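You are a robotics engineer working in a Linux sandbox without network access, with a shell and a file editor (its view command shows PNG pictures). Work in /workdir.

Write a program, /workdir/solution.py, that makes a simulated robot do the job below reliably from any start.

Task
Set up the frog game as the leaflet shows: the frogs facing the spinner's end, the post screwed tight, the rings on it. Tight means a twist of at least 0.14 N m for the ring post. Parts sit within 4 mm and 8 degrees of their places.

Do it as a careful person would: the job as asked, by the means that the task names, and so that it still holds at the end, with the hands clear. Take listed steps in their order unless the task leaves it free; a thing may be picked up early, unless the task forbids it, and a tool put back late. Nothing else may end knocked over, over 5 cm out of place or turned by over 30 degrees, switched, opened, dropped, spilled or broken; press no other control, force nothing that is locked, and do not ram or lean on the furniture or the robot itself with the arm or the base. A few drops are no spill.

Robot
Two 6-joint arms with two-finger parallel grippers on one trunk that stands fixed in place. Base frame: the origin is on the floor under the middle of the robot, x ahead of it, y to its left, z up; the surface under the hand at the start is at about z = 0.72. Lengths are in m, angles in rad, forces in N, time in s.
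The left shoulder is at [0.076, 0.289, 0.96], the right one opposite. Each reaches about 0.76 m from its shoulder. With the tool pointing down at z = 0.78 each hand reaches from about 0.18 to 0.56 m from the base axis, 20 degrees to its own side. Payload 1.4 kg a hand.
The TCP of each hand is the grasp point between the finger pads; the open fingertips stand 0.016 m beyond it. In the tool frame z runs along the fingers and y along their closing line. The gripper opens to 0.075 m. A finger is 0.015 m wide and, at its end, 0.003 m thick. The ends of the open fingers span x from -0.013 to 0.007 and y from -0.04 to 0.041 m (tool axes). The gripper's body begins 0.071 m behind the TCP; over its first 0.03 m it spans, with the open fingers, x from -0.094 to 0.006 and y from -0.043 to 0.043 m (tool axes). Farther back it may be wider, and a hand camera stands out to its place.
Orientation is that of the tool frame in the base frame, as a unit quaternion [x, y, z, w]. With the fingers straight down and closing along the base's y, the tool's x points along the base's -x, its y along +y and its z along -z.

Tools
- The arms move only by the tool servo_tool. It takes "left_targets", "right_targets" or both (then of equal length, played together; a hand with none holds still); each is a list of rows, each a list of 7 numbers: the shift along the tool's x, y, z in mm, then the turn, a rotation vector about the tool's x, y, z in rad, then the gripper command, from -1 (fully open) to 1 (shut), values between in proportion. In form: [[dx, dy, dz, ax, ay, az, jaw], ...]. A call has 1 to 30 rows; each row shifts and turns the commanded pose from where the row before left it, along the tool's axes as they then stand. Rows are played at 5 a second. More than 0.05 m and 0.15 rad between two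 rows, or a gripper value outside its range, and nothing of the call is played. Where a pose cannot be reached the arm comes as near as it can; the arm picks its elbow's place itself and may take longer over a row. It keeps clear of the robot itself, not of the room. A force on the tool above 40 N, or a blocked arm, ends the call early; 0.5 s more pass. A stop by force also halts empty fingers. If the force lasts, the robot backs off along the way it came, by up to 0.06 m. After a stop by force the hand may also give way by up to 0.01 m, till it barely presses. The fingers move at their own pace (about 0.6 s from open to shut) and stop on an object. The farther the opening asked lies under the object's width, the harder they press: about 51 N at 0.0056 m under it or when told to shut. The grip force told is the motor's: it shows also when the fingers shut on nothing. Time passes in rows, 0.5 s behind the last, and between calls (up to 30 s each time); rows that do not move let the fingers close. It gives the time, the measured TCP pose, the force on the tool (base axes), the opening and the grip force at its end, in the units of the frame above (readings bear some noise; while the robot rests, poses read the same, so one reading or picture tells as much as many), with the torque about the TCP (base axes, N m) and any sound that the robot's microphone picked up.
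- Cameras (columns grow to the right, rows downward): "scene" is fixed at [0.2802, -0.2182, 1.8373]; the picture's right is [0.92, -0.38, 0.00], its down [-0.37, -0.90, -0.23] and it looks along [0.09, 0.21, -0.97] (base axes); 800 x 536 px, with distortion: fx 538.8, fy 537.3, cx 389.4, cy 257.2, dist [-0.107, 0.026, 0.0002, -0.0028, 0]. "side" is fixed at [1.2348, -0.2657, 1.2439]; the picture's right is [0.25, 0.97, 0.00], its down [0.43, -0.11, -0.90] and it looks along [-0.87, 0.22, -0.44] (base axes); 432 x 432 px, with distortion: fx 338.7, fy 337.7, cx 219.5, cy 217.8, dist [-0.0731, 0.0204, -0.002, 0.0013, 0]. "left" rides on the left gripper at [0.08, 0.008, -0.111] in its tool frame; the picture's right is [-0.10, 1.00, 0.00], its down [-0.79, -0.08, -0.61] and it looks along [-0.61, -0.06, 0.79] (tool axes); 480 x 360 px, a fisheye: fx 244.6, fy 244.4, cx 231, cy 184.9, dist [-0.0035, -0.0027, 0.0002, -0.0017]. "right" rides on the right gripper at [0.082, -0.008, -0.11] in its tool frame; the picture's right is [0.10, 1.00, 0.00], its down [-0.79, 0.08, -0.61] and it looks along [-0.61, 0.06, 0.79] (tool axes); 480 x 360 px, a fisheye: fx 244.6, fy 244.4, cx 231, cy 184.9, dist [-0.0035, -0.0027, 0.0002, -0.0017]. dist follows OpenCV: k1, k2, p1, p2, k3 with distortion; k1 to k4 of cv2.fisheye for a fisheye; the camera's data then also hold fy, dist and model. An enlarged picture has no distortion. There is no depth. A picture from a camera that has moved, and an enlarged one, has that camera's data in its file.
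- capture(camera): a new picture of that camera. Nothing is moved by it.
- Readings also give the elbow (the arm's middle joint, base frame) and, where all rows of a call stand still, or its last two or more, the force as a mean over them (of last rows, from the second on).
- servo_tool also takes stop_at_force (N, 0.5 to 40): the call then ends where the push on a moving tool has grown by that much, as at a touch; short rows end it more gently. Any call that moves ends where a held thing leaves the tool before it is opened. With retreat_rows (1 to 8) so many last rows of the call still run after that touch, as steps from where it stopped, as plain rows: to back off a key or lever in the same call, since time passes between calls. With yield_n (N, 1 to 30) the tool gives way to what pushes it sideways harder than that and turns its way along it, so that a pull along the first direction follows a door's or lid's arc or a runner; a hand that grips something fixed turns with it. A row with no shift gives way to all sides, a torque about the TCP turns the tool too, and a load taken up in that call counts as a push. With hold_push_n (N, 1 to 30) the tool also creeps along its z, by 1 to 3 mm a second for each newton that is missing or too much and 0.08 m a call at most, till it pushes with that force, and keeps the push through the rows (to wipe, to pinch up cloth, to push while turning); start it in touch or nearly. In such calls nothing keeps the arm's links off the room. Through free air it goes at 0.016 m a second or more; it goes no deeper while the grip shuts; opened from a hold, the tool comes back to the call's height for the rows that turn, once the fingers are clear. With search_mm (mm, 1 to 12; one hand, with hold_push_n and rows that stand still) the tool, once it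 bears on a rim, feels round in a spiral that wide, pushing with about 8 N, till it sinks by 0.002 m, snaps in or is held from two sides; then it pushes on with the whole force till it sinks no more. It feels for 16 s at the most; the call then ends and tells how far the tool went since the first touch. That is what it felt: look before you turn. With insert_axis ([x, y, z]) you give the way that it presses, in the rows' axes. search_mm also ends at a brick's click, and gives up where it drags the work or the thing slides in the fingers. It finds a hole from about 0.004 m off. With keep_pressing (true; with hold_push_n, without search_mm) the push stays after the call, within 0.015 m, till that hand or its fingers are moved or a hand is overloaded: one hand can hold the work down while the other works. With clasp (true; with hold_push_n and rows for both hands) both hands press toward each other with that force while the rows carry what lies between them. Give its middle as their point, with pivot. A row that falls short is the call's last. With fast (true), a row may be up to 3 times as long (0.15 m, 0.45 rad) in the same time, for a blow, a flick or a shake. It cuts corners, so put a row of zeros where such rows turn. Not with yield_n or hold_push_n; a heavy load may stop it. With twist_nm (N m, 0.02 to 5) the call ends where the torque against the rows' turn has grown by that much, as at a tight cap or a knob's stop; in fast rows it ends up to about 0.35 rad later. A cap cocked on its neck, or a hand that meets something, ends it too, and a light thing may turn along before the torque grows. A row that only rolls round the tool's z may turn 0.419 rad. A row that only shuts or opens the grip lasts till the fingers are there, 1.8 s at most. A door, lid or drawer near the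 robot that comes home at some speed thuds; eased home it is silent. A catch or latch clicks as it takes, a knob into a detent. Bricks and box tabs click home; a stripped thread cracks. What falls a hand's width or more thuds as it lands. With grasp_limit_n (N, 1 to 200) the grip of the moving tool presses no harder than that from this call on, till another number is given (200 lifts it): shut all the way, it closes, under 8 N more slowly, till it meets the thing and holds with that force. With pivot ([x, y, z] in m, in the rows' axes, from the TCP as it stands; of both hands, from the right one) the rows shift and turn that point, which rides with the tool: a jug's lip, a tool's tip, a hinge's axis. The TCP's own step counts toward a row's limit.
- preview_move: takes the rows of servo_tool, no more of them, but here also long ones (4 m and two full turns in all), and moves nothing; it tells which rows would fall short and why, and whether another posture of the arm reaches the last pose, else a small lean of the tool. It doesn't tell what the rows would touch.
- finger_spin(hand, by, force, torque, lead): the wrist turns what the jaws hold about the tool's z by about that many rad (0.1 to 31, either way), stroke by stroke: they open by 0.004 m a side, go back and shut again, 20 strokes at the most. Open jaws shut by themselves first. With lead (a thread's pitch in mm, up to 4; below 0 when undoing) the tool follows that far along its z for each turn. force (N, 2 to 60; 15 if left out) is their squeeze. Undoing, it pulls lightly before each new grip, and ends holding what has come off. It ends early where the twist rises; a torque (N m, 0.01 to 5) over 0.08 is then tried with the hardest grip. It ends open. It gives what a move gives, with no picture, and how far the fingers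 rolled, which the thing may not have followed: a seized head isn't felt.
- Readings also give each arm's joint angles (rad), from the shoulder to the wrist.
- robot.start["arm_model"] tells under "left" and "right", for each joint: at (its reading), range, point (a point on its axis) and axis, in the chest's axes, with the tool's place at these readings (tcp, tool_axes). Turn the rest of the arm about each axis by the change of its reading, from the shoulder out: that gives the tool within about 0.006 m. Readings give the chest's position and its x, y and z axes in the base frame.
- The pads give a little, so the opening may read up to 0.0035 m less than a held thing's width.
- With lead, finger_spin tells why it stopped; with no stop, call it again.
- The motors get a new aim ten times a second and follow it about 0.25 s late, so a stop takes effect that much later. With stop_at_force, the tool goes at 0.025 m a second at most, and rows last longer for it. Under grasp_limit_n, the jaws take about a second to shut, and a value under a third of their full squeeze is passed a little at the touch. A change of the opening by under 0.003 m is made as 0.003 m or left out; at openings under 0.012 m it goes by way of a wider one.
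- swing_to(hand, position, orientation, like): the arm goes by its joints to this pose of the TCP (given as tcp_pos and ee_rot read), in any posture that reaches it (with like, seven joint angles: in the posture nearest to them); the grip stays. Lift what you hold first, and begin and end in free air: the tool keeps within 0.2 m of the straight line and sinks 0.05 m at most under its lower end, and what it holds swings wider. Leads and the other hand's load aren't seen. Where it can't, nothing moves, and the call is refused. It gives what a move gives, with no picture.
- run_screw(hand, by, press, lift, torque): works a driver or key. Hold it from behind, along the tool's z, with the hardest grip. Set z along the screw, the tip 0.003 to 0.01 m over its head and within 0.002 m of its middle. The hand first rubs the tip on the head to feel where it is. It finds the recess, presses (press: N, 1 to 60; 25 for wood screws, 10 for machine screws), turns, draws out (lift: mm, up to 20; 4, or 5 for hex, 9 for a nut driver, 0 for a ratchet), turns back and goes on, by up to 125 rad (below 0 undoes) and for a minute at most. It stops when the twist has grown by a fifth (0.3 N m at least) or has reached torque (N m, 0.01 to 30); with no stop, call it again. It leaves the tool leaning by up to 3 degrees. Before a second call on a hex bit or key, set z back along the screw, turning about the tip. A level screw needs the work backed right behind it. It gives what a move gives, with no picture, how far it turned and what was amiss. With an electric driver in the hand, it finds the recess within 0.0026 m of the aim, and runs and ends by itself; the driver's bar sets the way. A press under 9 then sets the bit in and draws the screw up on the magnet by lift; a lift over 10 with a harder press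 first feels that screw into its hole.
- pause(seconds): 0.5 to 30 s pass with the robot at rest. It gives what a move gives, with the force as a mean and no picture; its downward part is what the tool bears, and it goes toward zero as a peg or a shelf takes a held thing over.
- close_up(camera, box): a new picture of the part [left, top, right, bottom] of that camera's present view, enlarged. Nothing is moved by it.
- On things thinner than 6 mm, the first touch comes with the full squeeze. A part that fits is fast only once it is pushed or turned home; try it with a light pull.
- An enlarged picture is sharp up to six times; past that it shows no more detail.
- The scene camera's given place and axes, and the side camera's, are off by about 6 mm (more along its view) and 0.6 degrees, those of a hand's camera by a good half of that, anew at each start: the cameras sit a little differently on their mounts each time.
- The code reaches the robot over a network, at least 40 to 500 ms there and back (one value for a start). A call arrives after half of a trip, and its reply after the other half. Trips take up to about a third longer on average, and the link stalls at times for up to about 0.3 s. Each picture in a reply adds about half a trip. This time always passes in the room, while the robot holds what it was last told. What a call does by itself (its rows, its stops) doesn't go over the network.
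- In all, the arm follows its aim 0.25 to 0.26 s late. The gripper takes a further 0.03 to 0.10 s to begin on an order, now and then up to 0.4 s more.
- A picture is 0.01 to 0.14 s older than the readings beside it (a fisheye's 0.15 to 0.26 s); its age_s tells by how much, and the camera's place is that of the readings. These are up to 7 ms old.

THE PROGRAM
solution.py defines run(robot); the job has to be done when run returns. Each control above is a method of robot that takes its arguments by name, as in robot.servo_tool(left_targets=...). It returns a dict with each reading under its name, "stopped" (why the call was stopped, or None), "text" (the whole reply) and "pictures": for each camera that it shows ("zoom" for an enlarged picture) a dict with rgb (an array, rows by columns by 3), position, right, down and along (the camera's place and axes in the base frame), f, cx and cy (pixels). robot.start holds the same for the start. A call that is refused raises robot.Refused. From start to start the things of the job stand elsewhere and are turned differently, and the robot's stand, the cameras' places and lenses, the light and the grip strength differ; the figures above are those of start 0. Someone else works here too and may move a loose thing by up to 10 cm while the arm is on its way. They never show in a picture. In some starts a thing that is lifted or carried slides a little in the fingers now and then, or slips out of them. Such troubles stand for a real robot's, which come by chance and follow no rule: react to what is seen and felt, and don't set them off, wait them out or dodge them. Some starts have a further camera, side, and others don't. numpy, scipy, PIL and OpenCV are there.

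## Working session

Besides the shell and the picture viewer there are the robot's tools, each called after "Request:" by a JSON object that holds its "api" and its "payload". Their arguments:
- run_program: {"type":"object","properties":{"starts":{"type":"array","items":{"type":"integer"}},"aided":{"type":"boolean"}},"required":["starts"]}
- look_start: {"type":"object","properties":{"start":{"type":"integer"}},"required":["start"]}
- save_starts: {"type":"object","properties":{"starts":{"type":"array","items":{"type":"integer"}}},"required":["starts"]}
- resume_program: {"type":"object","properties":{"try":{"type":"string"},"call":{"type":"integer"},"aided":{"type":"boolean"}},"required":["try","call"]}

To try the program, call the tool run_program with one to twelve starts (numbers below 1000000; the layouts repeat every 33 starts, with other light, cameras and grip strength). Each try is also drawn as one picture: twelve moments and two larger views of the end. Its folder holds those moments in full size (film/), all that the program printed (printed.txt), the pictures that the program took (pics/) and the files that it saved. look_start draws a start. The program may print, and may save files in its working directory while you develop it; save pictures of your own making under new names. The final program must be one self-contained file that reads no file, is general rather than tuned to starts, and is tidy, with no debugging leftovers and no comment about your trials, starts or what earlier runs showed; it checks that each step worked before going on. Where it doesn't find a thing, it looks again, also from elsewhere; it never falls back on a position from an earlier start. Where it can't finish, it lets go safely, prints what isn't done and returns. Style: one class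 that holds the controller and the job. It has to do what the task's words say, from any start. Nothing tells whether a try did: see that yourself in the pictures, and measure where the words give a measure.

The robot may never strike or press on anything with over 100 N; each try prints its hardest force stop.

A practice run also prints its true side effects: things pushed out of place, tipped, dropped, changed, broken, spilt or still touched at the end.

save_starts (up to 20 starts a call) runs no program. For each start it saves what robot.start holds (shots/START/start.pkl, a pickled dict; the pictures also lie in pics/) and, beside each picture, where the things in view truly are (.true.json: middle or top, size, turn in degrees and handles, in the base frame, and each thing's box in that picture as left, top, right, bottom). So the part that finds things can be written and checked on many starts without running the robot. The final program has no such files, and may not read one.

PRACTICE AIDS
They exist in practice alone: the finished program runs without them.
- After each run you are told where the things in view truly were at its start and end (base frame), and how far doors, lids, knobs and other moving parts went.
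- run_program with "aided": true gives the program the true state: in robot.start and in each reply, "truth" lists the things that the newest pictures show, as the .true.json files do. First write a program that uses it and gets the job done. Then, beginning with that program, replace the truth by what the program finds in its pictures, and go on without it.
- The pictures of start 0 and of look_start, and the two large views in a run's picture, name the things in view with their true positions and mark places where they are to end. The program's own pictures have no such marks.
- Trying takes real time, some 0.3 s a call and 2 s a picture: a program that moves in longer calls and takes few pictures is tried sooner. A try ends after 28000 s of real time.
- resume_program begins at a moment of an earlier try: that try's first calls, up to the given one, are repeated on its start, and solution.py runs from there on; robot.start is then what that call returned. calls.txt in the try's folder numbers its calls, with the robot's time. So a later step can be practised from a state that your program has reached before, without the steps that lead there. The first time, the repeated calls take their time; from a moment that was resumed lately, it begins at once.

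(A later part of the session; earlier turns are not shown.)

```bash
cd /workdir; cat src/h_handle.py
```

```text
    # ------------------------------------------------------------ planning

    def rate(self, arm, tools, openings, lift, maps):
        """What it costs to work at each tool pose, coming from lift above it; infinite where the arm cannot."""
        costs = np.full(len(tools), np.inf)
        good = np.flatnonzero(tools[:, 2, 2] < -0.1)
        room = np.minimum(self.joints(arm, tools[good])[1], self.joints(arm, shift(z=lift) @ tools[good])[1])
        good, room = good[room > 0.04], room[room > 0.04]
        for first in range(0, len(good), 500):
            some = good[first:first + 500]
            free = self.clearance(arm, tools[some], maps, openings[some]) > 0
            costs[some] = np.where(free[0], 2.0 * ~free[1] + 0.5 * ~free[2] + 0.2 / room[first:first + 500]
                                   + 2 * (1 + tools[some, 2, 2]), np.inf)
        return costs

    def rate_places(self, arm, kind, places, lift, maps, grips=slice(None), letting_go=False):
        """The cost of each grip (columns) at each place of a part (rows)."""
        openings = kind.widths[grips] + LET_GO if letting_go else kind.openings[grips]
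        tools = (np.asarray(places)[:, None] @ kind.grips[grips]).reshape(-1, 4, 4)
        return self.rate(arm, tools, np.tile(openings, len(places)), lift, maps).reshape(len(places), -1)

    def rate_step(self, step, maps):
        """The cost of a step for each arm, turn of the part and grip."""
        puts = np.full((2, len(step.kind.symmetry), len(step.kind.grips)), np.inf)
        goals = step.base.T @ step.place @ step.kind.symmetry
        for arm, put in zip(self.arms, puts):
            put[:, step.grips] = np.max([self.rate_places(arm, step.kind, goals @ S, step.lift, maps, step.grips, True)
                                         for S in step.sweep], axis=0)
        return puts

    def rate_picks(self, thing, maps):
        """The cost of taking a thing, for each arm and grip."""
        kind = thing.kind
        grips = np.flatnonzero(~kind.ups.any(1) | (kind.ups @ thing.T[2, :3] > 0.975))
        costs = np.full((2, len(kind.grips)), np.inf)
        for arm, cost in zip(self.arms, costs):
            cost[grips] = (self.rate_places(arm, kind, [thing.T], HOVER, maps, grips)[0] + 0.3 * arm.parked
                           + (kind.costs + thing.wear[arm.hand])[grips])
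        return costs

    def plan(self, thing, step, clear_of=()):
        """The cheapest way to begin taking a thing to its place: straight there, or first to get a new grip.

        A straight plan has a turn of the part. A new grip comes from a rest or, for a board, from the other hand.
        With clear_of, some reliefs, it is always to a rest where these are not in the way.
        """
        kind, maps = thing.kind, self.maps([thing])
        picks, puts = self.rate_picks(thing, maps)[:, None], self.rate_step(step, maps)
        side, way, grip = np.unravel_index(np.argmin(picks + puts), puts.shape)
        best = Record(cost=np.inf if clear_of else (picks + puts).min(), thing=thing, arm=self.arms[side], grip=grip,
                      turn=kind.symmetry[way], rest=None)
        for side, _, grip in np.argwhere(picks < np.sort(picks, None)[24]) if kind.face.any() and best.cost > 30 else ():
            arm = self.arms[side]
            cost = picks[side, 0, grip] + self.plan_handover(arm, thing, inverse(kind.grips[grip]), puts[1 - side])[0]
            if cost < best.cost:
                best = Record(cost=cost, thing=thing, arm=arm, grip=grip, turn=None, rest=None)
        if best.cost > 7 and kind.name not in (*BOARDS, 'deck') and np.isfinite(picks).any():
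            rests, down, up = self.rate_rests(thing, self.maps([thing], clear_of), picks.min((0, 1)))
            up = up + np.where(kind.costs < ROUGH, kind.costs, np.inf)
            onward = (up + puts.min(1, keepdims=True)).min((0, 2))
            for _ in range(3 if len(rests) else 0):
                via = down + onward[:, None] + REGRIP
                costs = picks + via
                if costs.min() < best.cost:
                    side, way, grip = np.unravel_index(np.argmin(costs), costs.shape)
                    best = Record(cost=costs.min(), thing=thing, arm=self.arms[side], grip=grip, turn=None,
                                  rest=rests[way])
                onward = (up + via.min(1, keepdims=True)).min((0, 2))
        return best

    def rate_rests(self, thing, maps, picks):
        """Poses in which to set a thing down, and for each arm, pose and grip the costs of that and of taking it up.

        A thing that has tipped over may also be laid as it lies, or be let go on an edge so that it rocks upright.
        Of the rough grips only the best picks count, and the thing stays in them as it lies.
        """
        kind, spots = thing.kind, self.free_spots(thing, maps)
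        tipped = bool(kind.falls and thing.T[2, 2] < 0.9)
        steady = kind.rests + [shift(z=-TABLE) @ thing.T] * tipped
        edges = [lying(kind.model, lean) for lean in (25 * X, -34 * X, 28 * Y, -28 * Y)] * tipped
        rough = np.isfinite(picks) & (picks <= np.sort(picks)[:120].max())
        rests, table, bare = [], [], height_maps([])
        for rest in steady + edges:
            grips = np.flatnonzero((kind.costs < ROUGH) | rough & (rest is steady[-1 if tipped else 0]))
            tools = shift(x=0.5, z=TABLE) @ rest @ kind.grips[grips]
            places = np.array([pose(spot) @ S @ shift(*-apply(rest, kind.middle)[:2]) @ rest
                               for spot in spots for S in turns(Z, 12)]).reshape(-1, 4, 4)
            costs = np.full((2, len(places), len(picks)), np.inf, np.float32)
            for arm, cost in zip(self.arms, costs if spots else ()):
                above = grips[(self.clearance(arm, tools, bare, kind.openings[grips])[0] > 0) & (tools[:, 2, 2] < -0.1)]
                cost[:, above] = self.rate_places(arm, kind, places, HOVER, maps, above)
            rests.append(places)
            table.append(costs)
        return (np.concatenate(rests), np.concatenate(table, 1),
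                np.concatenate(table[:len(steady)] + table[:1] * len(edges), 1))

    def free_spots(self, thing, maps):
        """Roomy spots, well apart, on the part of the table where the kit was laid out: most on the thing's side."""
        taken = (maps[0] > TABLE + MM) | ~self.mat
        room = cv2.distanceTransform((~taken).astype(np.uint8), cv2.DIST_L2, 5) * CELL
        places = (np.indices(MAP_SIZE).transpose(1, 2, 0) + 0.5) * CELL + MAP_LOW
        worth = np.where(room > thing.kind.radius + 0.004, np.minimum(room, 0.07) + 0.1 - 0.1 * places[..., 0], 0)
        near = (places[..., 1] > self.tray.T[1, 3]) == (thing.T[1, 3] > self.tray.T[1, 3])
        spots = []
        for side in [near] * 9 + [~near] * 3:
            best = np.unravel_index(np.argmax(worth * side), worth.shape)
            if worth[best] > 0:
                worth[np.linalg.norm(places - places[best], axis=2) < 0.05] = 0
                spots.append((*places[best], TABLE))
        return spots

    def mark_mat(self):
        """Notes the area among the things as they were found: that much is surely table."""
        corners = np.concatenate([apply(thing.T, thing.kind.model.corners)[:, :2] for thing in self.standing()])
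        self.mat = np.zeros(MAP_SIZE, np.uint8)
        cv2.fillConvexPoly(self.mat, cv2.convexHull(((corners - MAP_LOW) / CELL).astype(np.int32)[:, ::-1].copy()), 1)
        self.mat = self.mat > 0

    # ------------------------------------------------------------ taking and setting down

    def reach_over(self, arm, T, lift):
        """A tool pose raised by lift, or by as much of it as the arm can."""
        tools = np.array([shift(z=z) @ T for z in np.linspace(lift, 0, 9)])
        return tools[np.argmax(self.joints(arm, tools)[1] > 0.03)]

    def grasp(self, arm, thing, index):
        """Looks at a thing from over one of its grips and shuts the hand on it; gives whether it is then held."""
        kind = thing.kind
        grip, width, opening = kind.grips[index], kind.widths[index], kind.openings[index]
        wear = self.wear_out(arm, thing, index)
        corners, skin, planned = apply(thing.T, kind.model.corners), apply(thing.T, kind.skin), thing.T @ grip
        lift = np.clip(corners[:, 2].max() + 0.012 - apply(planned, PAD * MM)[2], 0.03, 0.065)
        hover = self.reach_over(arm, planned, lift)
        wide = max(opening, 60 * MM)
        wide = wide if self.clearance(arm, hover[None], self.maps(), wide)[1] > 0 else opening
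        self.take_over(arm)
        blind = self.in_sight(skin, (hover @ arm.mount)[:3, 3], [thing]).mean() < 0.4
        face = thing.T[:3, :3] @ kind.face
        aside = (blind or face.any()) and self.go_and_see(skin, 0.21, [arm], [thing], face=face)
        if not aside:
            self.travel(arm, hover, wide)
        fit = self.locate(arm, self.shoot(arm, around(corners, 0.02)), thing, 0.014)
        if not fit.good:
            self.lose(thing)
        seen = fit.T
        self.update(thing, seen, grip[:3, 3])
        goal = seen @ grip
        moved = gap(planned, goal)
        if np.linalg.norm(moved[:3]) > 0.015 or np.linalg.norm(moved[3:]) > 0.15 or not np.isfinite(
                self.rate_places(arm, kind, [thing.T], 0.02, self.maps([thing]), [index])[0, 0]):
            thing.wear[arm.hand] = wear
            return False
        hover, rough = pose(Z * (hover - goal)[2, 3]) @ goal, kind.costs[index] >= ROUGH
        if aside:
            self.travel(arm, hover, opening)
            if not (blind or rough):
                goal = self.see_edge_on(arm, thing, seen) @ grip
        else:
            self.glide(arm, hover, speed=0.5, opening=opening)
        self.glide(arm, shift(z=-1.5 * MM * rough) @ goal, speed=0.4, free=not rough)
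        self.settle(arm, goal, (3 if rough else 1.3) * MM)
        self.note('at grip', index=index, closing=np.degrees(np.arctan2(grip[1, 1], grip[0, 1])), miss=gap(goal, self.tool(arm)) / ([MM] * 3 + [DEG] * 3))
        self.jaws(arm, 0.0)
        self.note('shut', width=arm.width / MM, force=self.reply[arm.hand + '_grip_force'], miss=gap(goal, self.tool(arm)) / ([MM] * 3 + [DEG] * 3))
        if not (4 * MM if rough else width - 4 * MM) < arm.width < width + 2 * MM:
            self.jaws(arm, opening)
            self.glide(arm, hover, speed=0.5)
            return False
        thing.wear[arm.hand] = wear
        self.hold(arm, thing, index, goal)
        return True

    def hold(self, arm, thing, index, goal):
        """Notes that the hand, aimed at the tool pose goal, has shut on a grip of a thing."""
        kind = thing.kind
        arm.grip = arm.taken = inverse(nudge(kind.grips[index], gap(goal, self.tool(arm)) * (1, 0, 1, 0, 1, 0)))
        arm.held, arm.index, arm.source, arm.origin = thing, index, thing.T, goal
        arm.idle_bias, arm.held_width, arm.aim, arm.unsure, arm.failures = arm.bias, kind.widths[index], arm.q, False, 0
        arm.least_width = max(arm.width - 3 * MM, EMPTY) if kind.costs[index] < ROUGH else EMPTY

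    def intend(self, arm, turn, rest=None):
        """Notes what is to come of the held thing: put in with a turn, set down at a rest, or else handed over."""
        arm.ready, arm.rest = turn is not None, rest
        if arm.ready:
            arm.grip = arm.taken = arm.grip @ inverse(turn)

    def see_edge_on(self, arm, board, T):
        """The pose T of a board, corrected across its thickness by a look along it."""
        model, screens = board.kind.model, self.screens(arm, [board])
        view = self.shoot(arm, around(apply(T, model.corners), 0.02))
        fit = max((refine(view, model, U, U, spread((0.7, 3, 0.7), (0.7, 0.3, 1)), screens)
                   for U in (T @ shift(y=y * MM) for y in range(-6, 7, 3))), key=lambda fit: fit.support)
        self.note('edge-on', view, model, fit, screens, off=gap(T, fit.T) / ([MM] * 3 + [DEG] * 3))
        return fit.T if fit.support > KNOWN and fit.count > 25 else T

    def wear_out(self, arm, thing, index):
        """Makes a grip, and those like it, dearer for the next plan; gives the wear as it was before."""
        grips, wear = thing.kind.grips, thing.wear[arm.hand]
        apart = np.linalg.norm((grips - grips[index])[:, :3] * (1, 1, 1, 20), axis=(1, 2))
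        thing.wear[arm.hand] = wear + 2 * np.exp(-apart ** 2 / 0.2)
        return wear

    def lift(self, arm):
        arm.held.placed, arm.held.fallen, arm.held.rack, arm.held.relief = False, False, None, None
        self.glide(arm, self.reach_over(arm, self.tool(arm), 0.06), speed=0.25)

    def in_hand(self, arm, shifts, turns):
        """Information on the held thing's pose, from how far it may shift and turn about the pads (tool axes)."""
        slopes = np.eye(6)
        slopes[:3, 3:] = np.cross(np.eye(3), apply(inverse(arm.taken), PAD * MM)).T
        slopes = np.kron(np.eye(2), arm.taken[:3, :3]) @ slopes
        return slopes.T @ spread(shifts, turns) @ slopes

    def see_held(self, arm, view):
        """Corrects the pose of the held thing in the hand, by much only if it has clearly slid; gives the fit."""
        kind, tool, screens = arm.held.kind, self.tool(arm), self.screens(arm, self.things)
        T = tool @ arm.taken
        fit, slid = [refine(view, kind.model, T, T, trust, screens, blurs) for trust, blurs in (
            (self.in_hand(arm, (1.2, 0.4, 1.5), (0.4, 0.5, 0.4)), (4, 2.5, 1.5, 0.8)),
            (self.in_hand(arm, (4, 0.4, 4), (0.5, 4, 0.5)), (12, 8, 5, 3, 2, 1.3, 0.8)))]
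        unseen = unit(T[:3, 3] - view.camera[:3, 3]) @ (apply(slid.T, kind.middle) - apply(T, kind.middle))
        doubt = 0.035 + 0.6 * np.linalg.norm(gap(T, slid.T)[3:]) + 0.012 * abs(unseen) / MM
        if slid.support > max(fit.support + doubt, 0.45) and not kind.face.any():
            fit, arm.taken = slid, inverse(tool) @ slid.T
        self.note('held ' + kind.name, view, kind.model, fit, screens, off=gap(T, fit.T) / ([MM] * 3 + [DEG] * 3), slid=fit is slid)
        if fit.support > 0.45:
            arm.grip = inverse(tool) @ fit.T
        arm.held.T = tool @ arm.grip
        return fit.support

    def watch(self, arm, step, goal):
        """Has the other arm see from the side how a part sits in this hand, over its place; gives whether it did."""
        kind, tool, seen = arm.held.kind, self.tool(arm), None
        other = self.other(arm)
        with contextlib.suppress(RuntimeError):
            if self.go_and_see(apply(tool @ arm.grip, kind.skin), 0.28, [other], face=tool[:3, 1], beside=arm):
                view = self.shoot(other, around(apply(goal, kind.model.corners), max(0.05, 0.1 - kind.radius)))
                seen, screens = self.see_base(other, view, step.base), self.screens(other, [arm.held])
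        self.park(other)
        if seen is None:
            self.note('watch none')
            return False
        tool = seen @ step.place @ inverse(goal) @ tool
        trust, reach = self.in_hand(arm, (12, 0.5, 12), (0.5, 8, 0.5)), 0.012 / pixel_size(view, tool[:3, 3])
< truncated lines 245-389 >
...nd np.linalg.norm(pull) < 22:
            goal = dragged(start, point, unit(way) * min(gone + 5 * MM, length + 2 * MM))
            goal = turned(goal, [wrap(heading(T) - heading(goal)) / DEG], point)[0]
            self.press(arm, (goal, wrench(pull @ goal[:3, :3], point), 2))
            T = self.tool(arm) @ arm.grip
            pull = pull + 160 * (apply(goal, point) - apply(T, point)) * (1, 1, 0)
            gone = (apply(T, point) - apply(start, point)) @ unit(way)
            self.note('drag', pull=pull, gone=gone / MM, off=gap(start, T) / ([MM] * 3 + [DEG] * 3))
        self.press(arm, (resting(self.tray.kind, T), np.zeros(6), 4))
        self.let_go(arm, resting(self.tray.kind, self.tool(arm) @ arm.grip))

    # ------------------------------------------------------------ putting parts in

    def aim_at(self, arm, step, over):
        """Looks at the held part and at its place, and brings it to over(place); gives the place as it was seen."""
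        kind = arm.held.kind
        goal = step.base.T @ step.place
        for again in range(3):
            held = apply(self.tool(arm) @ arm.grip, kind.model.corners)
            view = self.shoot(arm, np.r_[held, around(apply(goal, kind.model.corners), max(0.03, 0.1 - kind.radius))])
            taken, support = arm.taken, self.see_held(arm, view)
            seen = self.see_base(arm, view, step.base)
            if seen is None:
                self.lose(step.base)
            self.update(step.base, seen, step.place[:3, 3])
            goal = seen @ step.place
            doubt = (support < 0.56 or step.tries > (1 if kind.name in (*BOARDS, 'spinner') else 2)
                     or (kind.name in ('leg', 'spinner') and arm.taken is not taken))
            watched = doubt and not again and kind.name in (*ENTRIES, 'spinner') and self.watch(arm, step, goal)
            if support < 0.4 and not (watched or again) and kind.name in SMALL_PARTS and step.tries < 3:
                arm.unsure = True
                raise RuntimeError(f'the {kind.name} is not seen in the hand as it was taken')
            tool = over(goal) @ inverse(arm.grip)
            way = np.linalg.norm((tool - self.tool(arm))[:2, 3])
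            self.glide(arm, tool, speed=0.4)
            if way < 5 * MM:
                break
        self.settle(arm, tool, 1.5 * MM)
        return goal

    def jiggle(self, arm, T, down, stir):
        """Bears lightly on the held part at T and stirs it ever harder, so that it finds its seat."""
        sizes, angles = np.r_[np.linspace(0.3, 1, 26), 0.5, 0], np.arange(28) * np.pi / 4
        self.press(arm, *[(T, wrench(np.r_[size * np.multiply(stir, (np.cos(angle), np.sin(angle))), -down]), 1)
                          for size, angle in zip(sizes, angles)])

    def insert(self, arm, step):
        """Puts the held part into its socket: it lands on one corner, slides till that is caught, and comes upright."""
        kind = arm.held.kind
        depth, half, lean, skew = ENTRIES[kind.name]
        depth, half = depth * MM, np.array(half) * MM
        inset = np.array((3.5, 2.5) if kind.face.any() else (4.2, 4.2)) * MM

        def entering(place, sides, height, short=0.0, shares=(1, 1, 1)):
            corner, angles = np.r_[sides * half, 0], np.r_[sides * lean, sides.prod() * skew] * shares * DEG
            tilt = spin(Z * angles[2]) @ spin(Y * angles[0]) @ spin(-X * angles[1])
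            return place @ pose(corner + np.r_[-short * sides * inset, height]) @ tilt @ pose(-corner)

        goal = step.base.T @ step.place
        ways = np.array(list(itertools.product((1, -1), repeat=2)))
        tools = np.array([entering(goal, sides, depth, 1) @ inverse(arm.grip) for sides in ways])
        costs = self.rate(arm, tools, np.full(4, arm.width), 0.01, self.maps())
        for k, sides in enumerate(ways):
            give = self.give(arm, tools[k], apply(goal, np.r_[sides * half, 0])) @ goal[:3, :2] @ (sides * (1, 0.5))
            costs[k] += 3 * unit(give)[2]
        sides = ways[np.argsort(costs)[(step.tries - 1) % max(1, np.isfinite(costs).sum())]]
        self.travel(arm, entering(goal, sides, depth + 0.015, 1) @ inverse(arm.grip))
        goal = self.aim_at(arm, step, lambda place: entering(place, sides, depth + 0.003, 1))
        low, high, edge = np.r_[sides * half, 0], np.r_[sides * half * (-1, 1), 0], np.r_[sides * half * (0, 1), 0]
        along, across, rim = sides[0] * X, sides[1] * Y, depth - 4.5 * MM

        def miss(corners):
            return apply(inverse(goal) @ self.tool(arm) @ arm.grip, corners) - corners

        def within(height):
            return miss([low, high])[:, 2].max() < height and np.abs(miss([low, high])[:, 1]).max() < 7 * MM

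        def tell(tag):
            T = inverse(goal) @ self.tool(arm) @ arm.grip
            self.note(f'{tag:8}', low=(apply(T, low) - low) / MM * np.r_[sides, 1], high=(apply(T, high) - high) / MM * np.r_[sides, 1],
                      rot=turn_of(T) / DEG, sides=sides)
        tell('over')
        self.press(arm, (entering(goal, sides, rim, 1), np.zeros(6), 4))
        tell('landed')
        inward = 3 * along + 0.8 * across if kind.face.any() else 2.5 * (along + across)
        self.press(arm, (entering(goal, sides, rim, -0.3), wrench(0.3 * inward - 1.6 * Z, low), 4),
                   (entering(goal, sides, rim, -0.5), wrench(inward - 1.8 * Z, low), 4))
        tell('corner')
        beyond = 0.5
        for _ in range(2 if kind.name == 'leg' else 0):
            if miss(low)[2] > rim:
                beyond = beyond + np.clip(0.6 - sides * miss(low)[:2] / inset, 0, 0.7)
                self.press(arm, (entering(goal, sides, rim, -beyond), wrench(inward - 1.5 * Z, low), 4))
                tell('further')
        levelling = wrench(0.8 * inward, low) + wrench(-2.8 * Z, edge)
        self.press(arm, (entering(goal, sides, rim, -0.5, (0, 1, 1)), levelling, 5))
        tell('level')
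        self.press(arm, (entering(goal, sides, rim, 0, (0, 1, 0)), wrench(0.5 * along + 2 * across - 2.5 * Z, edge), 5))
        tell('edge')
        self.press(arm, (entering(goal, sides, rim, 0, 0), wrench(0.3 * along + across - 2.5 * Z, edge), 6))
        tell('upright')
        if within(max(depth - 3.5 * MM, 3.5 * MM)):
            self.press(arm, (goal, wrench(-2.5 * Z), int(depth / 0.006) + 1))
            tell('home')
            if not within(min(0.4 * depth, 4 * MM)):
                self.jiggle(arm, goal, 2.5, (1.3, 1.3))
                tell('jiggled')
            if within(max(0.42 * depth, 3.2 * MM)):
                return True
        self.relax(arm)
        self.glide(arm, shift(z=depth + 0.01) @ goal @ inverse(arm.grip), speed=0.3)
        return False

    def lower(self, arm, step):
        """Lowers the held part straight onto its pegs, stud or forks, and stirs it till it sinks."""
        kind = arm.held.kind
        mouth, force, stir = LOWERINGS[kind.name]
        mouth, stir = mouth * MM, np.array(stir) * min(0.85 + 0.15 * step.tries, 1.6)
        goal = step.base.T @ step.place
        self.travel(arm, shift(z=mouth + 0.012) @ goal @ inverse(arm.grip))
        goal = self.aim_at(arm, step, lambda place: shift(z=mouth + 0.004) @ place)

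        def height():
            return apply(inverse(goal) @ self.tool(arm) @ arm.grip, kind.middle)[2] - kind.middle[2]

        def tell(tag):
            self.note(f'{tag:8}', off=gap(goal, self.tool(arm) @ arm.grip) / ([MM] * 3 + [DEG] * 3))
        tell('over')
        self.press(arm, (goal @ shift(z=mouth - 0.005), np.zeros(6), 4),
                   (goal @ shift(z=mouth / 3), wrench(-force / 2 * Z), 3))
        tell('landed')
        if height() > 0.55 * mouth:
            self.jiggle(arm, goal @ shift(z=0.7 * mouth), force, stir)
            tell('jiggled')
        self.press(arm, (goal, wrench(-1.5 * force * Z), 3))
        tell('home')
        home = height() < 0.5 * mouth
        if not home:
            self.relax(arm)
            self.glide(arm, shift(z=mouth + 0.01) @ goal @ inverse(arm.grip), speed=0.3)
        return home

    # ------------------------------------------------------------ screwing

    def run_down(self, arm, twists):
        """Turns the held post clockwise by its shaft till it sits and the fingers slip; notes each stroke's twist."""
        seat = upright(self.tool(arm) @ arm.grip)
        angles, opening, rest = np.arange(-22, 23) * 0.1, arm.held_width + LET_GO, np.zeros(6)
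        tools = np.array([seat @ spin(-Z * angle) @ inverse(arm.grip) for angle in angles])
        costs = self.rate(arm, tools, np.full(len(tools), opening), 0.005, self.maps())
        stops = np.r_[angles[0], angles[(costs > max(2, costs[22] + 1)) | np.isinf(costs)], angles[-1]]
        last = max(stops[stops > 0].min() - 0.1, 0.5)
        first = max(stops[stops < 0].max() + 0.1, last - 2.4)
        angle, total, slips, least = 0.0, 0.0, 0, 0 if twists else 15
        while True:
            self.press(arm, (seat @ spin(-Z * angle), wrench(-2 * Z), 2),
                       (seat @ spin(-Z * last), rest, int((last - angle) / 0.14) + 1))
            twists.append(arm.twist)
            total, angle = total + last - angle, first
            slips += total > least and arm.twist > np.median(twists[:8]) + SNUG
            self.note('stroke', total=total, M=arm.twist, first=first, last=last)
            if slips > 1 or total > least + 9:
                return
            self.jaws(arm, opening)
            self.press(arm, *[(seat @ spin(-Z * first), rest, rows) for rows in (int((last - first) / 0.14) + 1, 1)])
            self.learn(arm)
            self.jaws(arm, 0.0)

    def grasp_post(self, post, grips, sweep):
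        """Takes the post on its stud by one of these grips, with room to turn by sweep; gives the arm."""
        for _ in range(4):
            places, maps = [post.T @ spin(-Z * angle) for angle in np.linspace(0, sweep, 3)], self.maps([post])
            costs = np.array([self.rate_places(arm, post.kind, places, HOVER, maps, grips).max(0) + arm.parked
                              + (2 * post.kind.costs + post.wear[arm.hand])[grips] for arm in self.arms])
            side, index = np.unravel_index(np.argmin(costs), costs.shape)
            if np.isfinite(costs.min()) and self.grasp(self.arms[side], post, grips[index]):
                return self.arms[side]
        raise RuntimeError('the post could not be taken on its stud')

    def find_turn(self, arm, post):
        """Sees how the foot of the post is turned."""
        view = self.shoot(arm, around(apply(post.T, post.kind.model.corners), 0.01))
        fit = hunt(view, post.kind.model, turned(post.T, range(0, 60, 10)), 0.008, spread(2, (0.5, 0.5, 10)),
                   self.screens(arm, [post]), 10)
        self.note('turn', view, post.kind.model, fit, yaw=np.degrees(heading(fit.T)) % 60)
        post.T = pose(post.T[:3, 3], upright(fit.T)[:3, :3])

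    def tighten(self, arm, twist):
        """Turns the post, held by its foot, in small steps till this twist is felt; gives whether it was."""
        seat = self.tool(arm) @ arm.grip
        for angle in np.arange(1, 11) * 0.02:
            self.press(arm, (seat @ spin(-Z * angle), np.zeros(6), 1))
            self.note('tighten', angle=angle, M=arm.twist, w=arm.width / MM)
            if arm.twist > twist:
                return True
        return False

    def screw_on(self, step):
        """Screws the post, which stands on its stud, down and then tight; gives whether it got tight."""
        post = step.part
        arm = self.holder() or self.grasp_post(post, step.grips, STROKE)
        post.placed = True
        self.run_down(arm, step.twists)
        self.let_go(arm, step.base.T @ step.place)
        for _ in range(3):
            self.find_turn(arm, post)
            arm = self.grasp_post(post, np.flatnonzero(post.kind.widths == POST_FOOT * MM), 0.2)
            tight = self.tighten(arm, np.median(step.twists[:8]) + TIGHT)
            self.let_go(arm, post.T)
            if tight:
                return True
        return False

    def lower_ring(self, arm, step):
        """Takes the held ring, which is on the post, as far down as there is room for the hand."""
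        goal = step.base.T @ step.place
        heights = np.arange(0, (step.seat - step.place)[2, 3], -2 * MM)
        tools = np.array([shift(z=z) @ goal @ inverse(arm.grip) for z in heights])
        costs = self.rate(arm, tools, np.full(len(tools), arm.held_width + LET_GO), 0.0, self.maps())
        lowest = max(np.argmax(np.r_[costs, np.inf] > costs[0] + 1.5) - 1, 0)
        self.note('ring', down=heights[lowest] / MM, left=(heights[lowest] - heights[-1]) / MM)
        self.press(arm, (shift(z=heights[lowest]) @ goal, np.zeros(6), 2 + lowest // 3))

    def inspect(self, arm, thing, step):
        """Looks whether a part that was let go sits at its place; else notes where it is, or that it is lost."""
        kind, spins, eyes = thing.kind, thing.kind.name == 'spinner', []
        corners, skin = apply(thing.T, kind.model.corners), apply(thing.T, kind.skin)
        for again in range(3):
            if again or spins or kind.face.any():
                self.go_and_see(skin, 0.21, [arm], [thing], eyes, thing.T[:3, :3] @ kind.face)
            view = self.shoot(arm, np.r_[corners, around(thing.T[:3, 3], 0.06)])
            eyes.append(view.camera[:3, 3])
            seen, screens = self.see_base(arm, view, step.base), self.screens(arm, [thing])
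            seat = (step.base.T if seen is None else seen) @ step.seat
            seats = [seat @ S for S in turns(X, 24)[:6 if spins else 1]]
            home = max((refine(view, kind.model, T, T, in_frame(spread((1.5, 1.5, 0.8), (0.5, 0.5, 1)), T), screens)
                        for T in seats), key=lambda fit: fit.support)
            guesses = [shift(z=share * step.depth) @ home.T for share in (0.5, 1)]
            guesses += [pose(seat[:3, :3] @ (0, y, -0.011)) @ home.T for y in (-0.013, 0.013) if spins]
            other = max((hunt(view, kind.model, [T], 0.01, spread(3, 4), screens, level=False) for T in guesses),
                        key=lambda fit: fit.support)
            fit = other if other.support > home.support + 0.04 else home
            off = np.abs(apply(fit.T, kind.feet) - apply(seat, kind.feet)).max(0)
            astray = off[2] > 0.55 * step.depth or off[:2].max() > 6 * MM
            self.note('inspect', view, kind.model, home, screens, off=gap(seat, home.T) / ([MM] * 3 + [DEG] * 3))
            self.note('  other', view, kind.model, other, screens, off=gap(seat, other.T) / ([MM] * 3 + [DEG] * 3), z=off / MM, astray=astray)
            if fit.support > KNOWN + 0.1 * (not again) and not astray:
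                return True
            if fit.support > KNOWN and again and not self.overlaps(kind, fit.T, [thing]):
                thing.T = fit.T
                return False
        thing.lost = True
        return False
```

```bash
cd /workdir; sed -n 244,392p src/h_handle.py
```

```text
        trust, reach = self.in_hand(arm, (12, 0.5, 12), (0.5, 8, 0.5)), 0.012 / pixel_size(view, tool[:3, 3])
        guesses = [tool @ at(*PAD) @ spin(Y * angle * DEG) @ at(*-PAD) @ arm.grip for angle in range(-16, 17, 4)]
        fit = max((refine(view, kind.model, slide(view, kind.model, T, reach, 3, screens)[1], T, trust, screens)
                   for T in guesses), key=lambda fit: fit.support * (fit.share > 0.35))
        self.note('watch', view, kind.model, fit, screens, off=gap(tool @ arm.grip, fit.T) / ([MM] * 3 + [DEG] * 3))
        if fit.support < 0.62 or fit.share < 0.35:
            return False
        arm.grip = arm.taken = inverse(tool) @ fit.T
        return True

    def let_go(self, arm, T):
        """Opens the hand round a thing that now rests at T, and rises clear of it."""
        thing, arm.held, arm.bias = arm.held, None, arm.idle_bias
        thing.T = T
        self.relax(arm, min(arm.held_width + LET_GO, OPEN))
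        lift = apply(T, thing.kind.model.corners)[:, 2].max() + 0.015 - apply(self.tool(arm), PAD * MM)[2]
        arm.aim = arm.q
        self.glide(arm, self.reach_over(arm, self.tool(arm), np.clip(lift, 0.03, 0.07)), speed=0.4)

    def set_down(self, arm, T):
        """Stands the held thing on the table at T."""
        kind = arm.held.kind
        self.travel(arm, shift(z=0.02) @ T @ inverse(arm.grip))
        self.see_held(arm, self.shoot(arm, around(apply(self.tool(arm) @ arm.grip, kind.model.corners), 0.015)))
        self.glide(arm, shift(z=0.006) @ T @ inverse(arm.grip), speed=0.3)
        self.press(arm, (T, np.zeros(6), 2), (T, wrench(-1.5 * T[2, :3], kind.middle), 2))
        self.let_go(arm, resting(kind, self.tool(arm) @ arm.grip))

    def put_back(self, arm):
        """Lowers the held thing, however it hangs, at the spot that it came from, and lets it go."""
        thing, T = arm.held, arm.origin @ arm.grip
        arm.least_width, arm.grip = EMPTY, inverse(arm.origin) @ shift(z=-0.03) @ T
        self.travel(arm, self.reach_over(arm, arm.origin, 0.05))
        for height in np.linspace(0.04, 0, 6):
            self.glide(arm, self.reach_over(arm, arm.origin, height), speed=0.3, free=False)
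            if (self.tool(arm) - self.tool(arm, arm.aim))[2, 3] > 4 * MM:
                break
        self.let_go(arm, T)
        thing.T, thing.lost = arm.source, True

    def plan_handover(self, arm, thing, grip, puts):
        """The cost and tool pose at which an arm that has a board by grip holds it out, and the other arm's grip.

        puts are that arm's costs of the step. Each hand comes or goes along its fingers, from well to its own side.
        """
        kind, other, side, maps = thing.kind, self.other(arm), SIDE[arm.hand], self.maps([thing])
        costs = np.where(kind.costs < ROUGH, kind.costs + thing.wear[other.hand] + np.minimum(puts.min(0), 12), np.inf)
        mine, its = [one.body.points + one.body.opening * width for one, width in ((arm, 0.05), (other, 0.03))]
        board = apply(grip, kind.skin)
        tools = np.array([pose((x, y, 1.02), turn(-Y * tilt * DEG) @ turn(-X * side * lean * DEG) @ turn(Z * roll * DEG)
                               @ DOWN) for x, y, tilt, lean, roll in itertools.product(
            (0.36, 0.45), (-0.04, 0.04), range(0, 61, 15), range(15, 76, 15), range(-100, 101, 20))])
        tools = tools[self.clearance(arm, tools, maps, OPEN, board)[2] > 0.015]

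        def rate(one, tools):
            return sum(self.rate(one, T, np.full(len(T), OPEN), 0.0, maps) for T in (tools, tools @ STANDOFF)) / 2

        def apart(near, far):
            return (side * tools[:, 1, :3] @ near.T).min(1) - (side * tools[:, 1, :3] @ far.T).max(1)

        offers, options = rate(arm, tools), [(np.inf, 0, 0)]
        for index in np.flatnonzero(np.isfinite(costs)):
            T = grip @ kind.grips[index]
            space = np.linalg.norm(mine[:, None] - apply(T, its), axis=2).min()
            if space > 0.02:
                good = np.flatnonzero(np.isfinite(offers) & (apart(np.r_[board, mine], apply(T @ STANDOFF, its)) > 0.015)
                                      & (apart(apply(STANDOFF, mine), np.r_[board, apply(T, its)]) > 0.015))
                options += zip(offers[good] + rate(other, tools[good] @ T) + costs[index] + 0.3 / space,
                               good, itertools.repeat(index))
        cost, k, index = min(options)
        return cost, tools[k], index

    def hand_over(self, arm, step):
        """Has the other hand take the held board by its faces."""
        thing, kind, other = arm.held, arm.held.kind, self.other(arm)
        puts = self.rate_step(step, self.maps())[HANDS.index(other.hand)]
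        cost, tool, index = self.plan_handover(arm, thing, arm.grip, puts)
        self.note('plan handover', cost=cost, index=index, put=puts[:, index].min(), tool=tool[:3, 2:].T.ravel(), take=(tool @ arm.grip @ kind.grips[index])[:3, 2:].T.ravel())
        if np.isinf(cost):
            raise RuntimeError(f'no way was found to hand the {kind.name} over')
        self.take_over(arm)
        self.travel(arm, tool)
        self.see_held(arm, self.shoot(arm, around(apply(self.tool(arm) @ arm.grip, kind.model.corners), 0.015)))
        self.wear_out(other, thing, index)
        grip = kind.grips[index]
        self.travel(other, thing.T @ grip @ STANDOFF, 40 * MM)
        self.glide(other, thing.T @ grip @ shift(z=-0.035), speed=0.5)
        goal = self.see_edge_on(other, thing, thing.T) @ grip
        self.glide(other, goal @ shift(z=-0.025), goal, speed=0.3)
        self.settle(other, goal, 1.5 * MM)
        self.jaws(other, 0.0)
        self.note('passed', width=other.width / MM, miss=gap(goal, self.tool(other)) / ([MM] * 3 + [DEG] * 3))
        if EMPTY < other.width < kind.widths[index] + 2 * MM:
            arm.held, arm.bias, step.tries = None, arm.idle_bias, max(step.tries, 1)
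            self.hold(other, thing, index, goal)
            self.intend(other, kind.symmetry[np.argmin(puts[:, index])] if np.isfinite(puts[:, index]).any() else None)
            other.origin, other = thing.first @ grip, arm
        self.relax(other, min(other.width + 0.02, OPEN))
        self.glide(other, self.tool(other) @ STANDOFF, speed=0.4)
        self.park(other)

    # ------------------------------------------------------------ bringing the tray within reach

    def strain(self, T, picks):
        """How hard the boards are to put in with the tray at T, given the cost of each grip at the rack."""
        total = 0.0
        for name, base, place in (step for step in STEPS if step[0] in BOARDS):
            kind, least = self.kinds[name], np.inf
            goals = shift(z=0.025) @ T @ (DECK if base == 'deck' else np.eye(4)) @ place @ kind.symmetry
            for arm, costs in zip(self.arms, picks[name]):
                tools = goals[:, None] @ kind.grips[np.isfinite(costs)]
                room = self.joints(arm, tools)[1]
                least = np.min(costs[np.isfinite(costs)] + 2 * (1 + tools[..., 2, 2]) + 0.2 / np.maximum(room, 0.1)
                               + 20 * np.maximum(0.1 - room, 0), initial=least)
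            total += np.clip(least - EASY, 0, 30)
        return total

    def plan_drag(self):
        """The pull at one of its walls that helps the most and leaves the tray near its place; None if none helps."""
        tray, kind, maps = self.tray, self.tray.kind, self.maps([self.tray])
        picks = {name: np.min([self.rate_picks(board, self.maps([board])) for board in self.loose(name)], axis=0)
                 for name in BOARDS}
        best, grabs = Record(cost=self.strain(tray.T, picks) - 0.6, way=None), self.rate_picks(tray, maps)
        pads, rim = np.round(kind.grips[:, :3] @ np.r_[PAD * MM, 1], 4), kind.model.rows[:, :3] * (1, 1, 0)
        for point in np.unique(pads, axis=0) if best.cost > 0 else ():
            costs = np.where((pads == point).all(1), grabs, np.inf)
            side, grip = np.unravel_index(np.argmin(costs), costs.shape)
            for S in turns(Z, 24) if costs.min() < 5 else ():
                places = [tray.T]
                for length in np.arange(1, 8) * 0.01:
                    places.append(dragged(places[-1], point, 0.01 * S[:3, 0]))
                    moved = gap(self.home, places[-1])
                    if (np.linalg.norm(moved[:2]) > 0.038 or abs(moved[5]) > 20 * DEG
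                            or headroom(maps, apply(places[-1], rim))[1].min() < -MM):
                        break
                    cost = self.strain(places[-1], picks) + 0.1 * costs.min() + 8 * length
                    if cost < best.cost and np.isfinite(
                            self.rate_places(self.arms[side], kind, places, HOVER, maps, [grip])).all():
                        best = Record(cost=cost, arm=self.arms[side], grip=grip, point=point, way=length * S[:3, 0])
        return None if best.way is None else best

    def drag(self, arm, point, way):
        """Slides the held tray by a point of it, pulling just as hard as that takes."""
        start, length = resting(self.tray.kind, self.tool(arm) @ arm.grip), np.linalg.norm(way)
        pull, gone, T = 4 * unit(way), 0.0, start
        while gone < length - MM and np.linalg.norm(pull) < 22:
            goal = dragged(start, point, unit(way) * min(gone + 5 * MM, length + 2 * MM))
            goal = turned(goal, [wrap(heading(T) - heading(goal)) / DEG], point)[0]
            self.press(arm, (goal, wrench(pull @ goal[:3, :3], point), 2))
```

```bash
cd /workdir; cat src/i_job.py; cat w/an25.py
```

```text
    # ------------------------------------------------------------ the job

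    def make_step(self, name, base, place):
        """A step of the leaflet. The hand needs room at each pose of its sweep, and lift over that."""
        kind = self.kinds[name]
        depth = {**ENTRIES, **LOWERINGS}[name][0] * MM
        firm = kind.costs < ROUGH
        step = Record(kind=kind, base={'tray': self.tray, 'deck': self.deck}[base], place=place, seat=place, part=None,
                      depth=depth, lift=depth + 0.012, grips=np.flatnonzero(firm), sweep=[np.eye(4)], tries=0)
        if name == 'post':
            step.grips = np.flatnonzero(firm & (kind.grips[:, 2, 2] < -0.999) & (kind.grips[:, 2, 3] > 0.05))
            step.sweep, step.twists = [spin(-Z * angle) for angle in np.linspace(-0.1, STROKE, 4)], []
        if name == 'ring':
            step.place, step.depth = at(*STUD + Z * 47), 27 * MM
        if name == 'spinner':
            step.depth = 10 * MM
        return step

    def holder(self):
        return next((arm for arm in self.arms if arm.held), None)

    def loose(self, name):
        return [thing for thing in self.things if thing.kind.name == name and not thing.placed]

    def pick_up(self, plan):
        self.note('plan ' + plan.thing.kind.name, hand=plan.arm.hand, cost=plan.cost, rest=plan.rest is not None,
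                  tilt=np.degrees(np.arccos(-(plan.thing.T @ plan.thing.kind.grips[plan.grip])[2, 2])), rough=plan.thing.kind.costs[plan.grip] >= ROUGH)
        if self.grasp(plan.arm, plan.thing, plan.grip):
            self.intend(plan.arm, plan.turn, plan.rest)
            self.lift(plan.arm)

    def take(self, step):
        """Picks up the part for a step that is easiest to get."""
        loose = self.loose(step.kind.name)
        if step.part and step.part.lost:
            self.find_again(step.part)
        elif all(thing.lost for thing in loose):
            self.find_again(loose[0])
        loose = [step.part] if step.part and not step.part.lost else [thing for thing in loose if not thing.lost]
        if not loose:
            raise RuntimeError(f'no {step.kind.name} was found')
        plan = min((self.plan(thing, step) for thing in loose), key=lambda plan: plan.cost)
        if not np.isfinite(plan.cost):
            raise RuntimeError(f'no way was found to take the {step.kind.name} to its place')
        step.part = plan.thing
        self.pick_up(plan)

    def plan_rescue(self):
        """A plan to fetch a loose part that the game would shield once it stands; None if there is no such part."""
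        game = [relief(self.kinds[name].model, self.tray.T @ (DECK @ place if base == 'deck' else place))
                for name, base, place in STEPS]
        for name in SMALL_PARTS[1:]:
            for thing in (thing for thing in self.loose(name) if not thing.lost):
                now, later = [self.rate_picks(thing, self.maps([thing], more)).min() for more in ((), game)]
                if later > now + 4:
                    plan = self.plan(thing, self.make_step(*next(row for row in STEPS if row[0] == name)), game)
                    if np.isfinite(plan.cost):
                        return plan

    def clear_back(self):
        """Does what is next needed to fetch such parts; gives whether none is left."""
        arm = self.holder()
        unsought = [thing for thing in self.missing() if not thing.fallen]
        plan = None if arm or unsought else self.plan_rescue()
        if arm:
            self.set_down(arm, arm.rest)
        elif unsought:
            self.find_again(unsought[0])
        elif plan:
            self.pick_up(plan)
        return not (arm or unsought or plan)

    def place_tray(self):
        """Drags the tray once, if the boards could not be put in well as it stands; gives whether it stands well."""
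        if self.tray.lost:
            self.find_again(self.tray)
        pull = self.plan_drag()
        if pull:
            self.note('pull', hand=pull.arm.hand, point=pull.point / MM, way=pull.way / MM, cost=pull.cost)
        if pull and self.grasp(pull.arm, self.tray, pull.grip):
            self.drag(pull.arm, pull.point, pull.way)
            self.find_again(self.tray)
            self.note('dragged', moved=gap(self.home, self.tray.T) / ([MM] * 3 + [DEG] * 3))
        return pull is None

    def put(self, arm, step):
        """One try at putting the held part in its place; gives whether it was then seen there."""
        thing, name = arm.held, step.kind.name
        step.tries += 1
        arm.failures += 1 if step.kind.face.any() or name == 'deck' else 2
        if not (self.insert if name in ENTRIES else self.lower)(arm, step):
            return False
        if name == 'post':
            return self.screw_on(step)
        if name == 'ring':
            self.lower_ring(arm, step)
        self.let_go(arm, step.base.T @ step.seat)
        thing.placed = self.inspect(arm, thing, step)
        return thing.placed

    def advance(self, step):
        """Does what a step needs next; gives whether the step is then done."""
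        arm = self.holder()
        if step.base.lost:
            self.find_again(step.base)
        elif step.part and step.part.placed:
            if not step.part.lost:
                return self.screw_on(step)
            self.find_again(step.part)
        elif not arm:
            self.take(step)
        elif arm.rest is not None:
            self.set_down(arm, arm.rest)
        elif not arm.ready:
            self.hand_over(arm, step)
        else:
            self.take_over(arm)
            return self.put(arm, step)
        return False

    def recover(self):
        """Lets go of what is fast on the game, notes what has left a hand, and puts back what is not held well."""
        arm = self.holder()
        if arm and arm.held.placed:
            self.let_go(arm, arm.held.T)
        elif arm and arm.width < EMPTY:
            thing, arm.held, arm.bias = arm.held, None, arm.idle_bias
            T = self.tool(arm) @ arm.grip
            fell_back = np.linalg.norm((T - arm.source)[:2, 3]) < 0.015
            thing.T, thing.lost = arm.source if fell_back else resting(thing.kind, T), True
        elif arm and (arm.unsure or self.slipped(arm) or arm.failures > 7):
            arm.unsure = True
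            if arm.failures > 7:
                self.wear_out(arm, arm.held, arm.index)
            self.put_back(arm)

    def persist(self, action, *arguments):
        """Repeats an action till it reports that it is done, and gets over the troubles that come up."""
        troubles = []
        for _ in range(30):
            try:
                self.recover()
                if action(*arguments):
                    return
            except RuntimeError as trouble:
                troubles.append(str(trouble))
                self.note('TROUBLE ' + str(trouble))
                self.read(self.robot.pause(seconds=1))
                for arm in self.arms:
                    arm.failures += 3
                if len(troubles) > 8 or troubles.count(troubles[-1]) > 3:
                    raise
        raise RuntimeError('many tries have failed')

    def complete(self, row):
        if not self.deck.placed:
            self.persist(self.clear_back)
        self.persist(self.advance, self.make_step(*row))

    def prepare(self):
        self.survey()
        focus = self.missing()[0].T[:2, 3]
        self.search_scene(focus)
        for arm in self.arms:
            self.calibrate(arm)
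        self.search_by_hand(focus)
        self.mark_mat()

    def retire(self):
        """Frees the hands and takes them clear; gives whether they are."""
        if self.holder():
            self.put_back(self.holder())
        for arm in self.arms:
            self.park(arm)
        return True

    def run(self):
        left = list(STEPS)
        try:
            self.prepare()
            self.persist(self.place_tray)
            while left:
                self.complete(left[0])
                del left[0]
        except (RuntimeError, self.robot.Refused) as trouble:
            print(f'Stopped, as {trouble}. Not done:', ', '.join(name for name, _, _ in left))
        try:
            self.persist(self.retire)
        except (RuntimeError, self.robot.Refused) as trouble:
            print(f'The hands are not clear, as {trouble}.')


def run(robot):
    FrogGame(robot).run()
import sys,glob,time;sys.path.insert(0,'/workdir/w')
from ck import *
def chain(g,S,th,step):
    k=th.kind;t0=time.time();p=g.plan(th,step)
    if not np.isfinite(p.cost):return 'NONE picks %s'%np.isfinite(g.rate_picks(th,g.maps([th]))).sum(1)
    out=f'{p.cost:.1f} {p.arm.hand} {p.grip} ({time.time()-t0:.0f}s)';arm,index=p.arm,p.grip
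    puts=g.rate_step(step,g.maps([th]))
    for n in range(4):
        o=g.other(arm);pu=puts[S.HANDS.index(o.hand)]
        c,tool,index2=g.plan_handover(arm,th,S.inverse(k.grips[index]),pu)
        out+=f' -> {o.hand} {index2} c{c:.1f} put {pu[:,index2].min():.1f}'
        if np.isfinite(pu[:,index2].min()) or np.isinf(c):break
        arm,index=o,index2
    return out
S,g=load(glob.glob('/workdir/runs/061_start25/ck_*_14_*.pkl')[0]);g.in_vain=[]
th=g.loose('side board')[0];k=th.kind
v=pickle.load(open(f'/workdir/runs/061_start25/v0495.pkl','rb'))
view=S.make_view(dict(rgb=v['rgb'],f=v['f'],cx=v['centre'][0],cy=v['centre'][1]),v['camera'])
g.spot(view,g.screens(None))
print(chain(g,S,th,g.make_step(*S.STEPS[14])),flush=True)
rng=np.random.default_rng(int(sys.argv[1]))
for i in range(7):
    s=rng.choice([21,22,25,42]);n=int(rng.choice([0,1,13,14]))
    S,g=load(glob.glob(f'/workdir/runs/061_start{s}/ck_*_{n}_*.pkl')[0]);step=g.make_step(*S.STEPS[n]);th=g.loose(step.kind.name)[0];k=th.kind;th.lost=False
    maps=g.maps([th]);T0=th.T
    for _ in range(2000):
        rest=k.falls[rng.integers(2)];p=T0[:2,3]+rng.normal(0,0.1,2)
        T=S.pose((*p,S.TABLE))@S.spin(S.Z*rng.uniform(0,7))@S.shift(*-S.apply(rest,k.middle)[:2])@rest
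        if S.headroom(maps,S.apply(T,k.skin)*(1,1,0)+(0,0,S.TABLE+0.001))[0].min()>0 and p[0]>0.25:break
    th.T=T;print(s,n,p.round(2),chain(g,S,th,step),flush=True)
```

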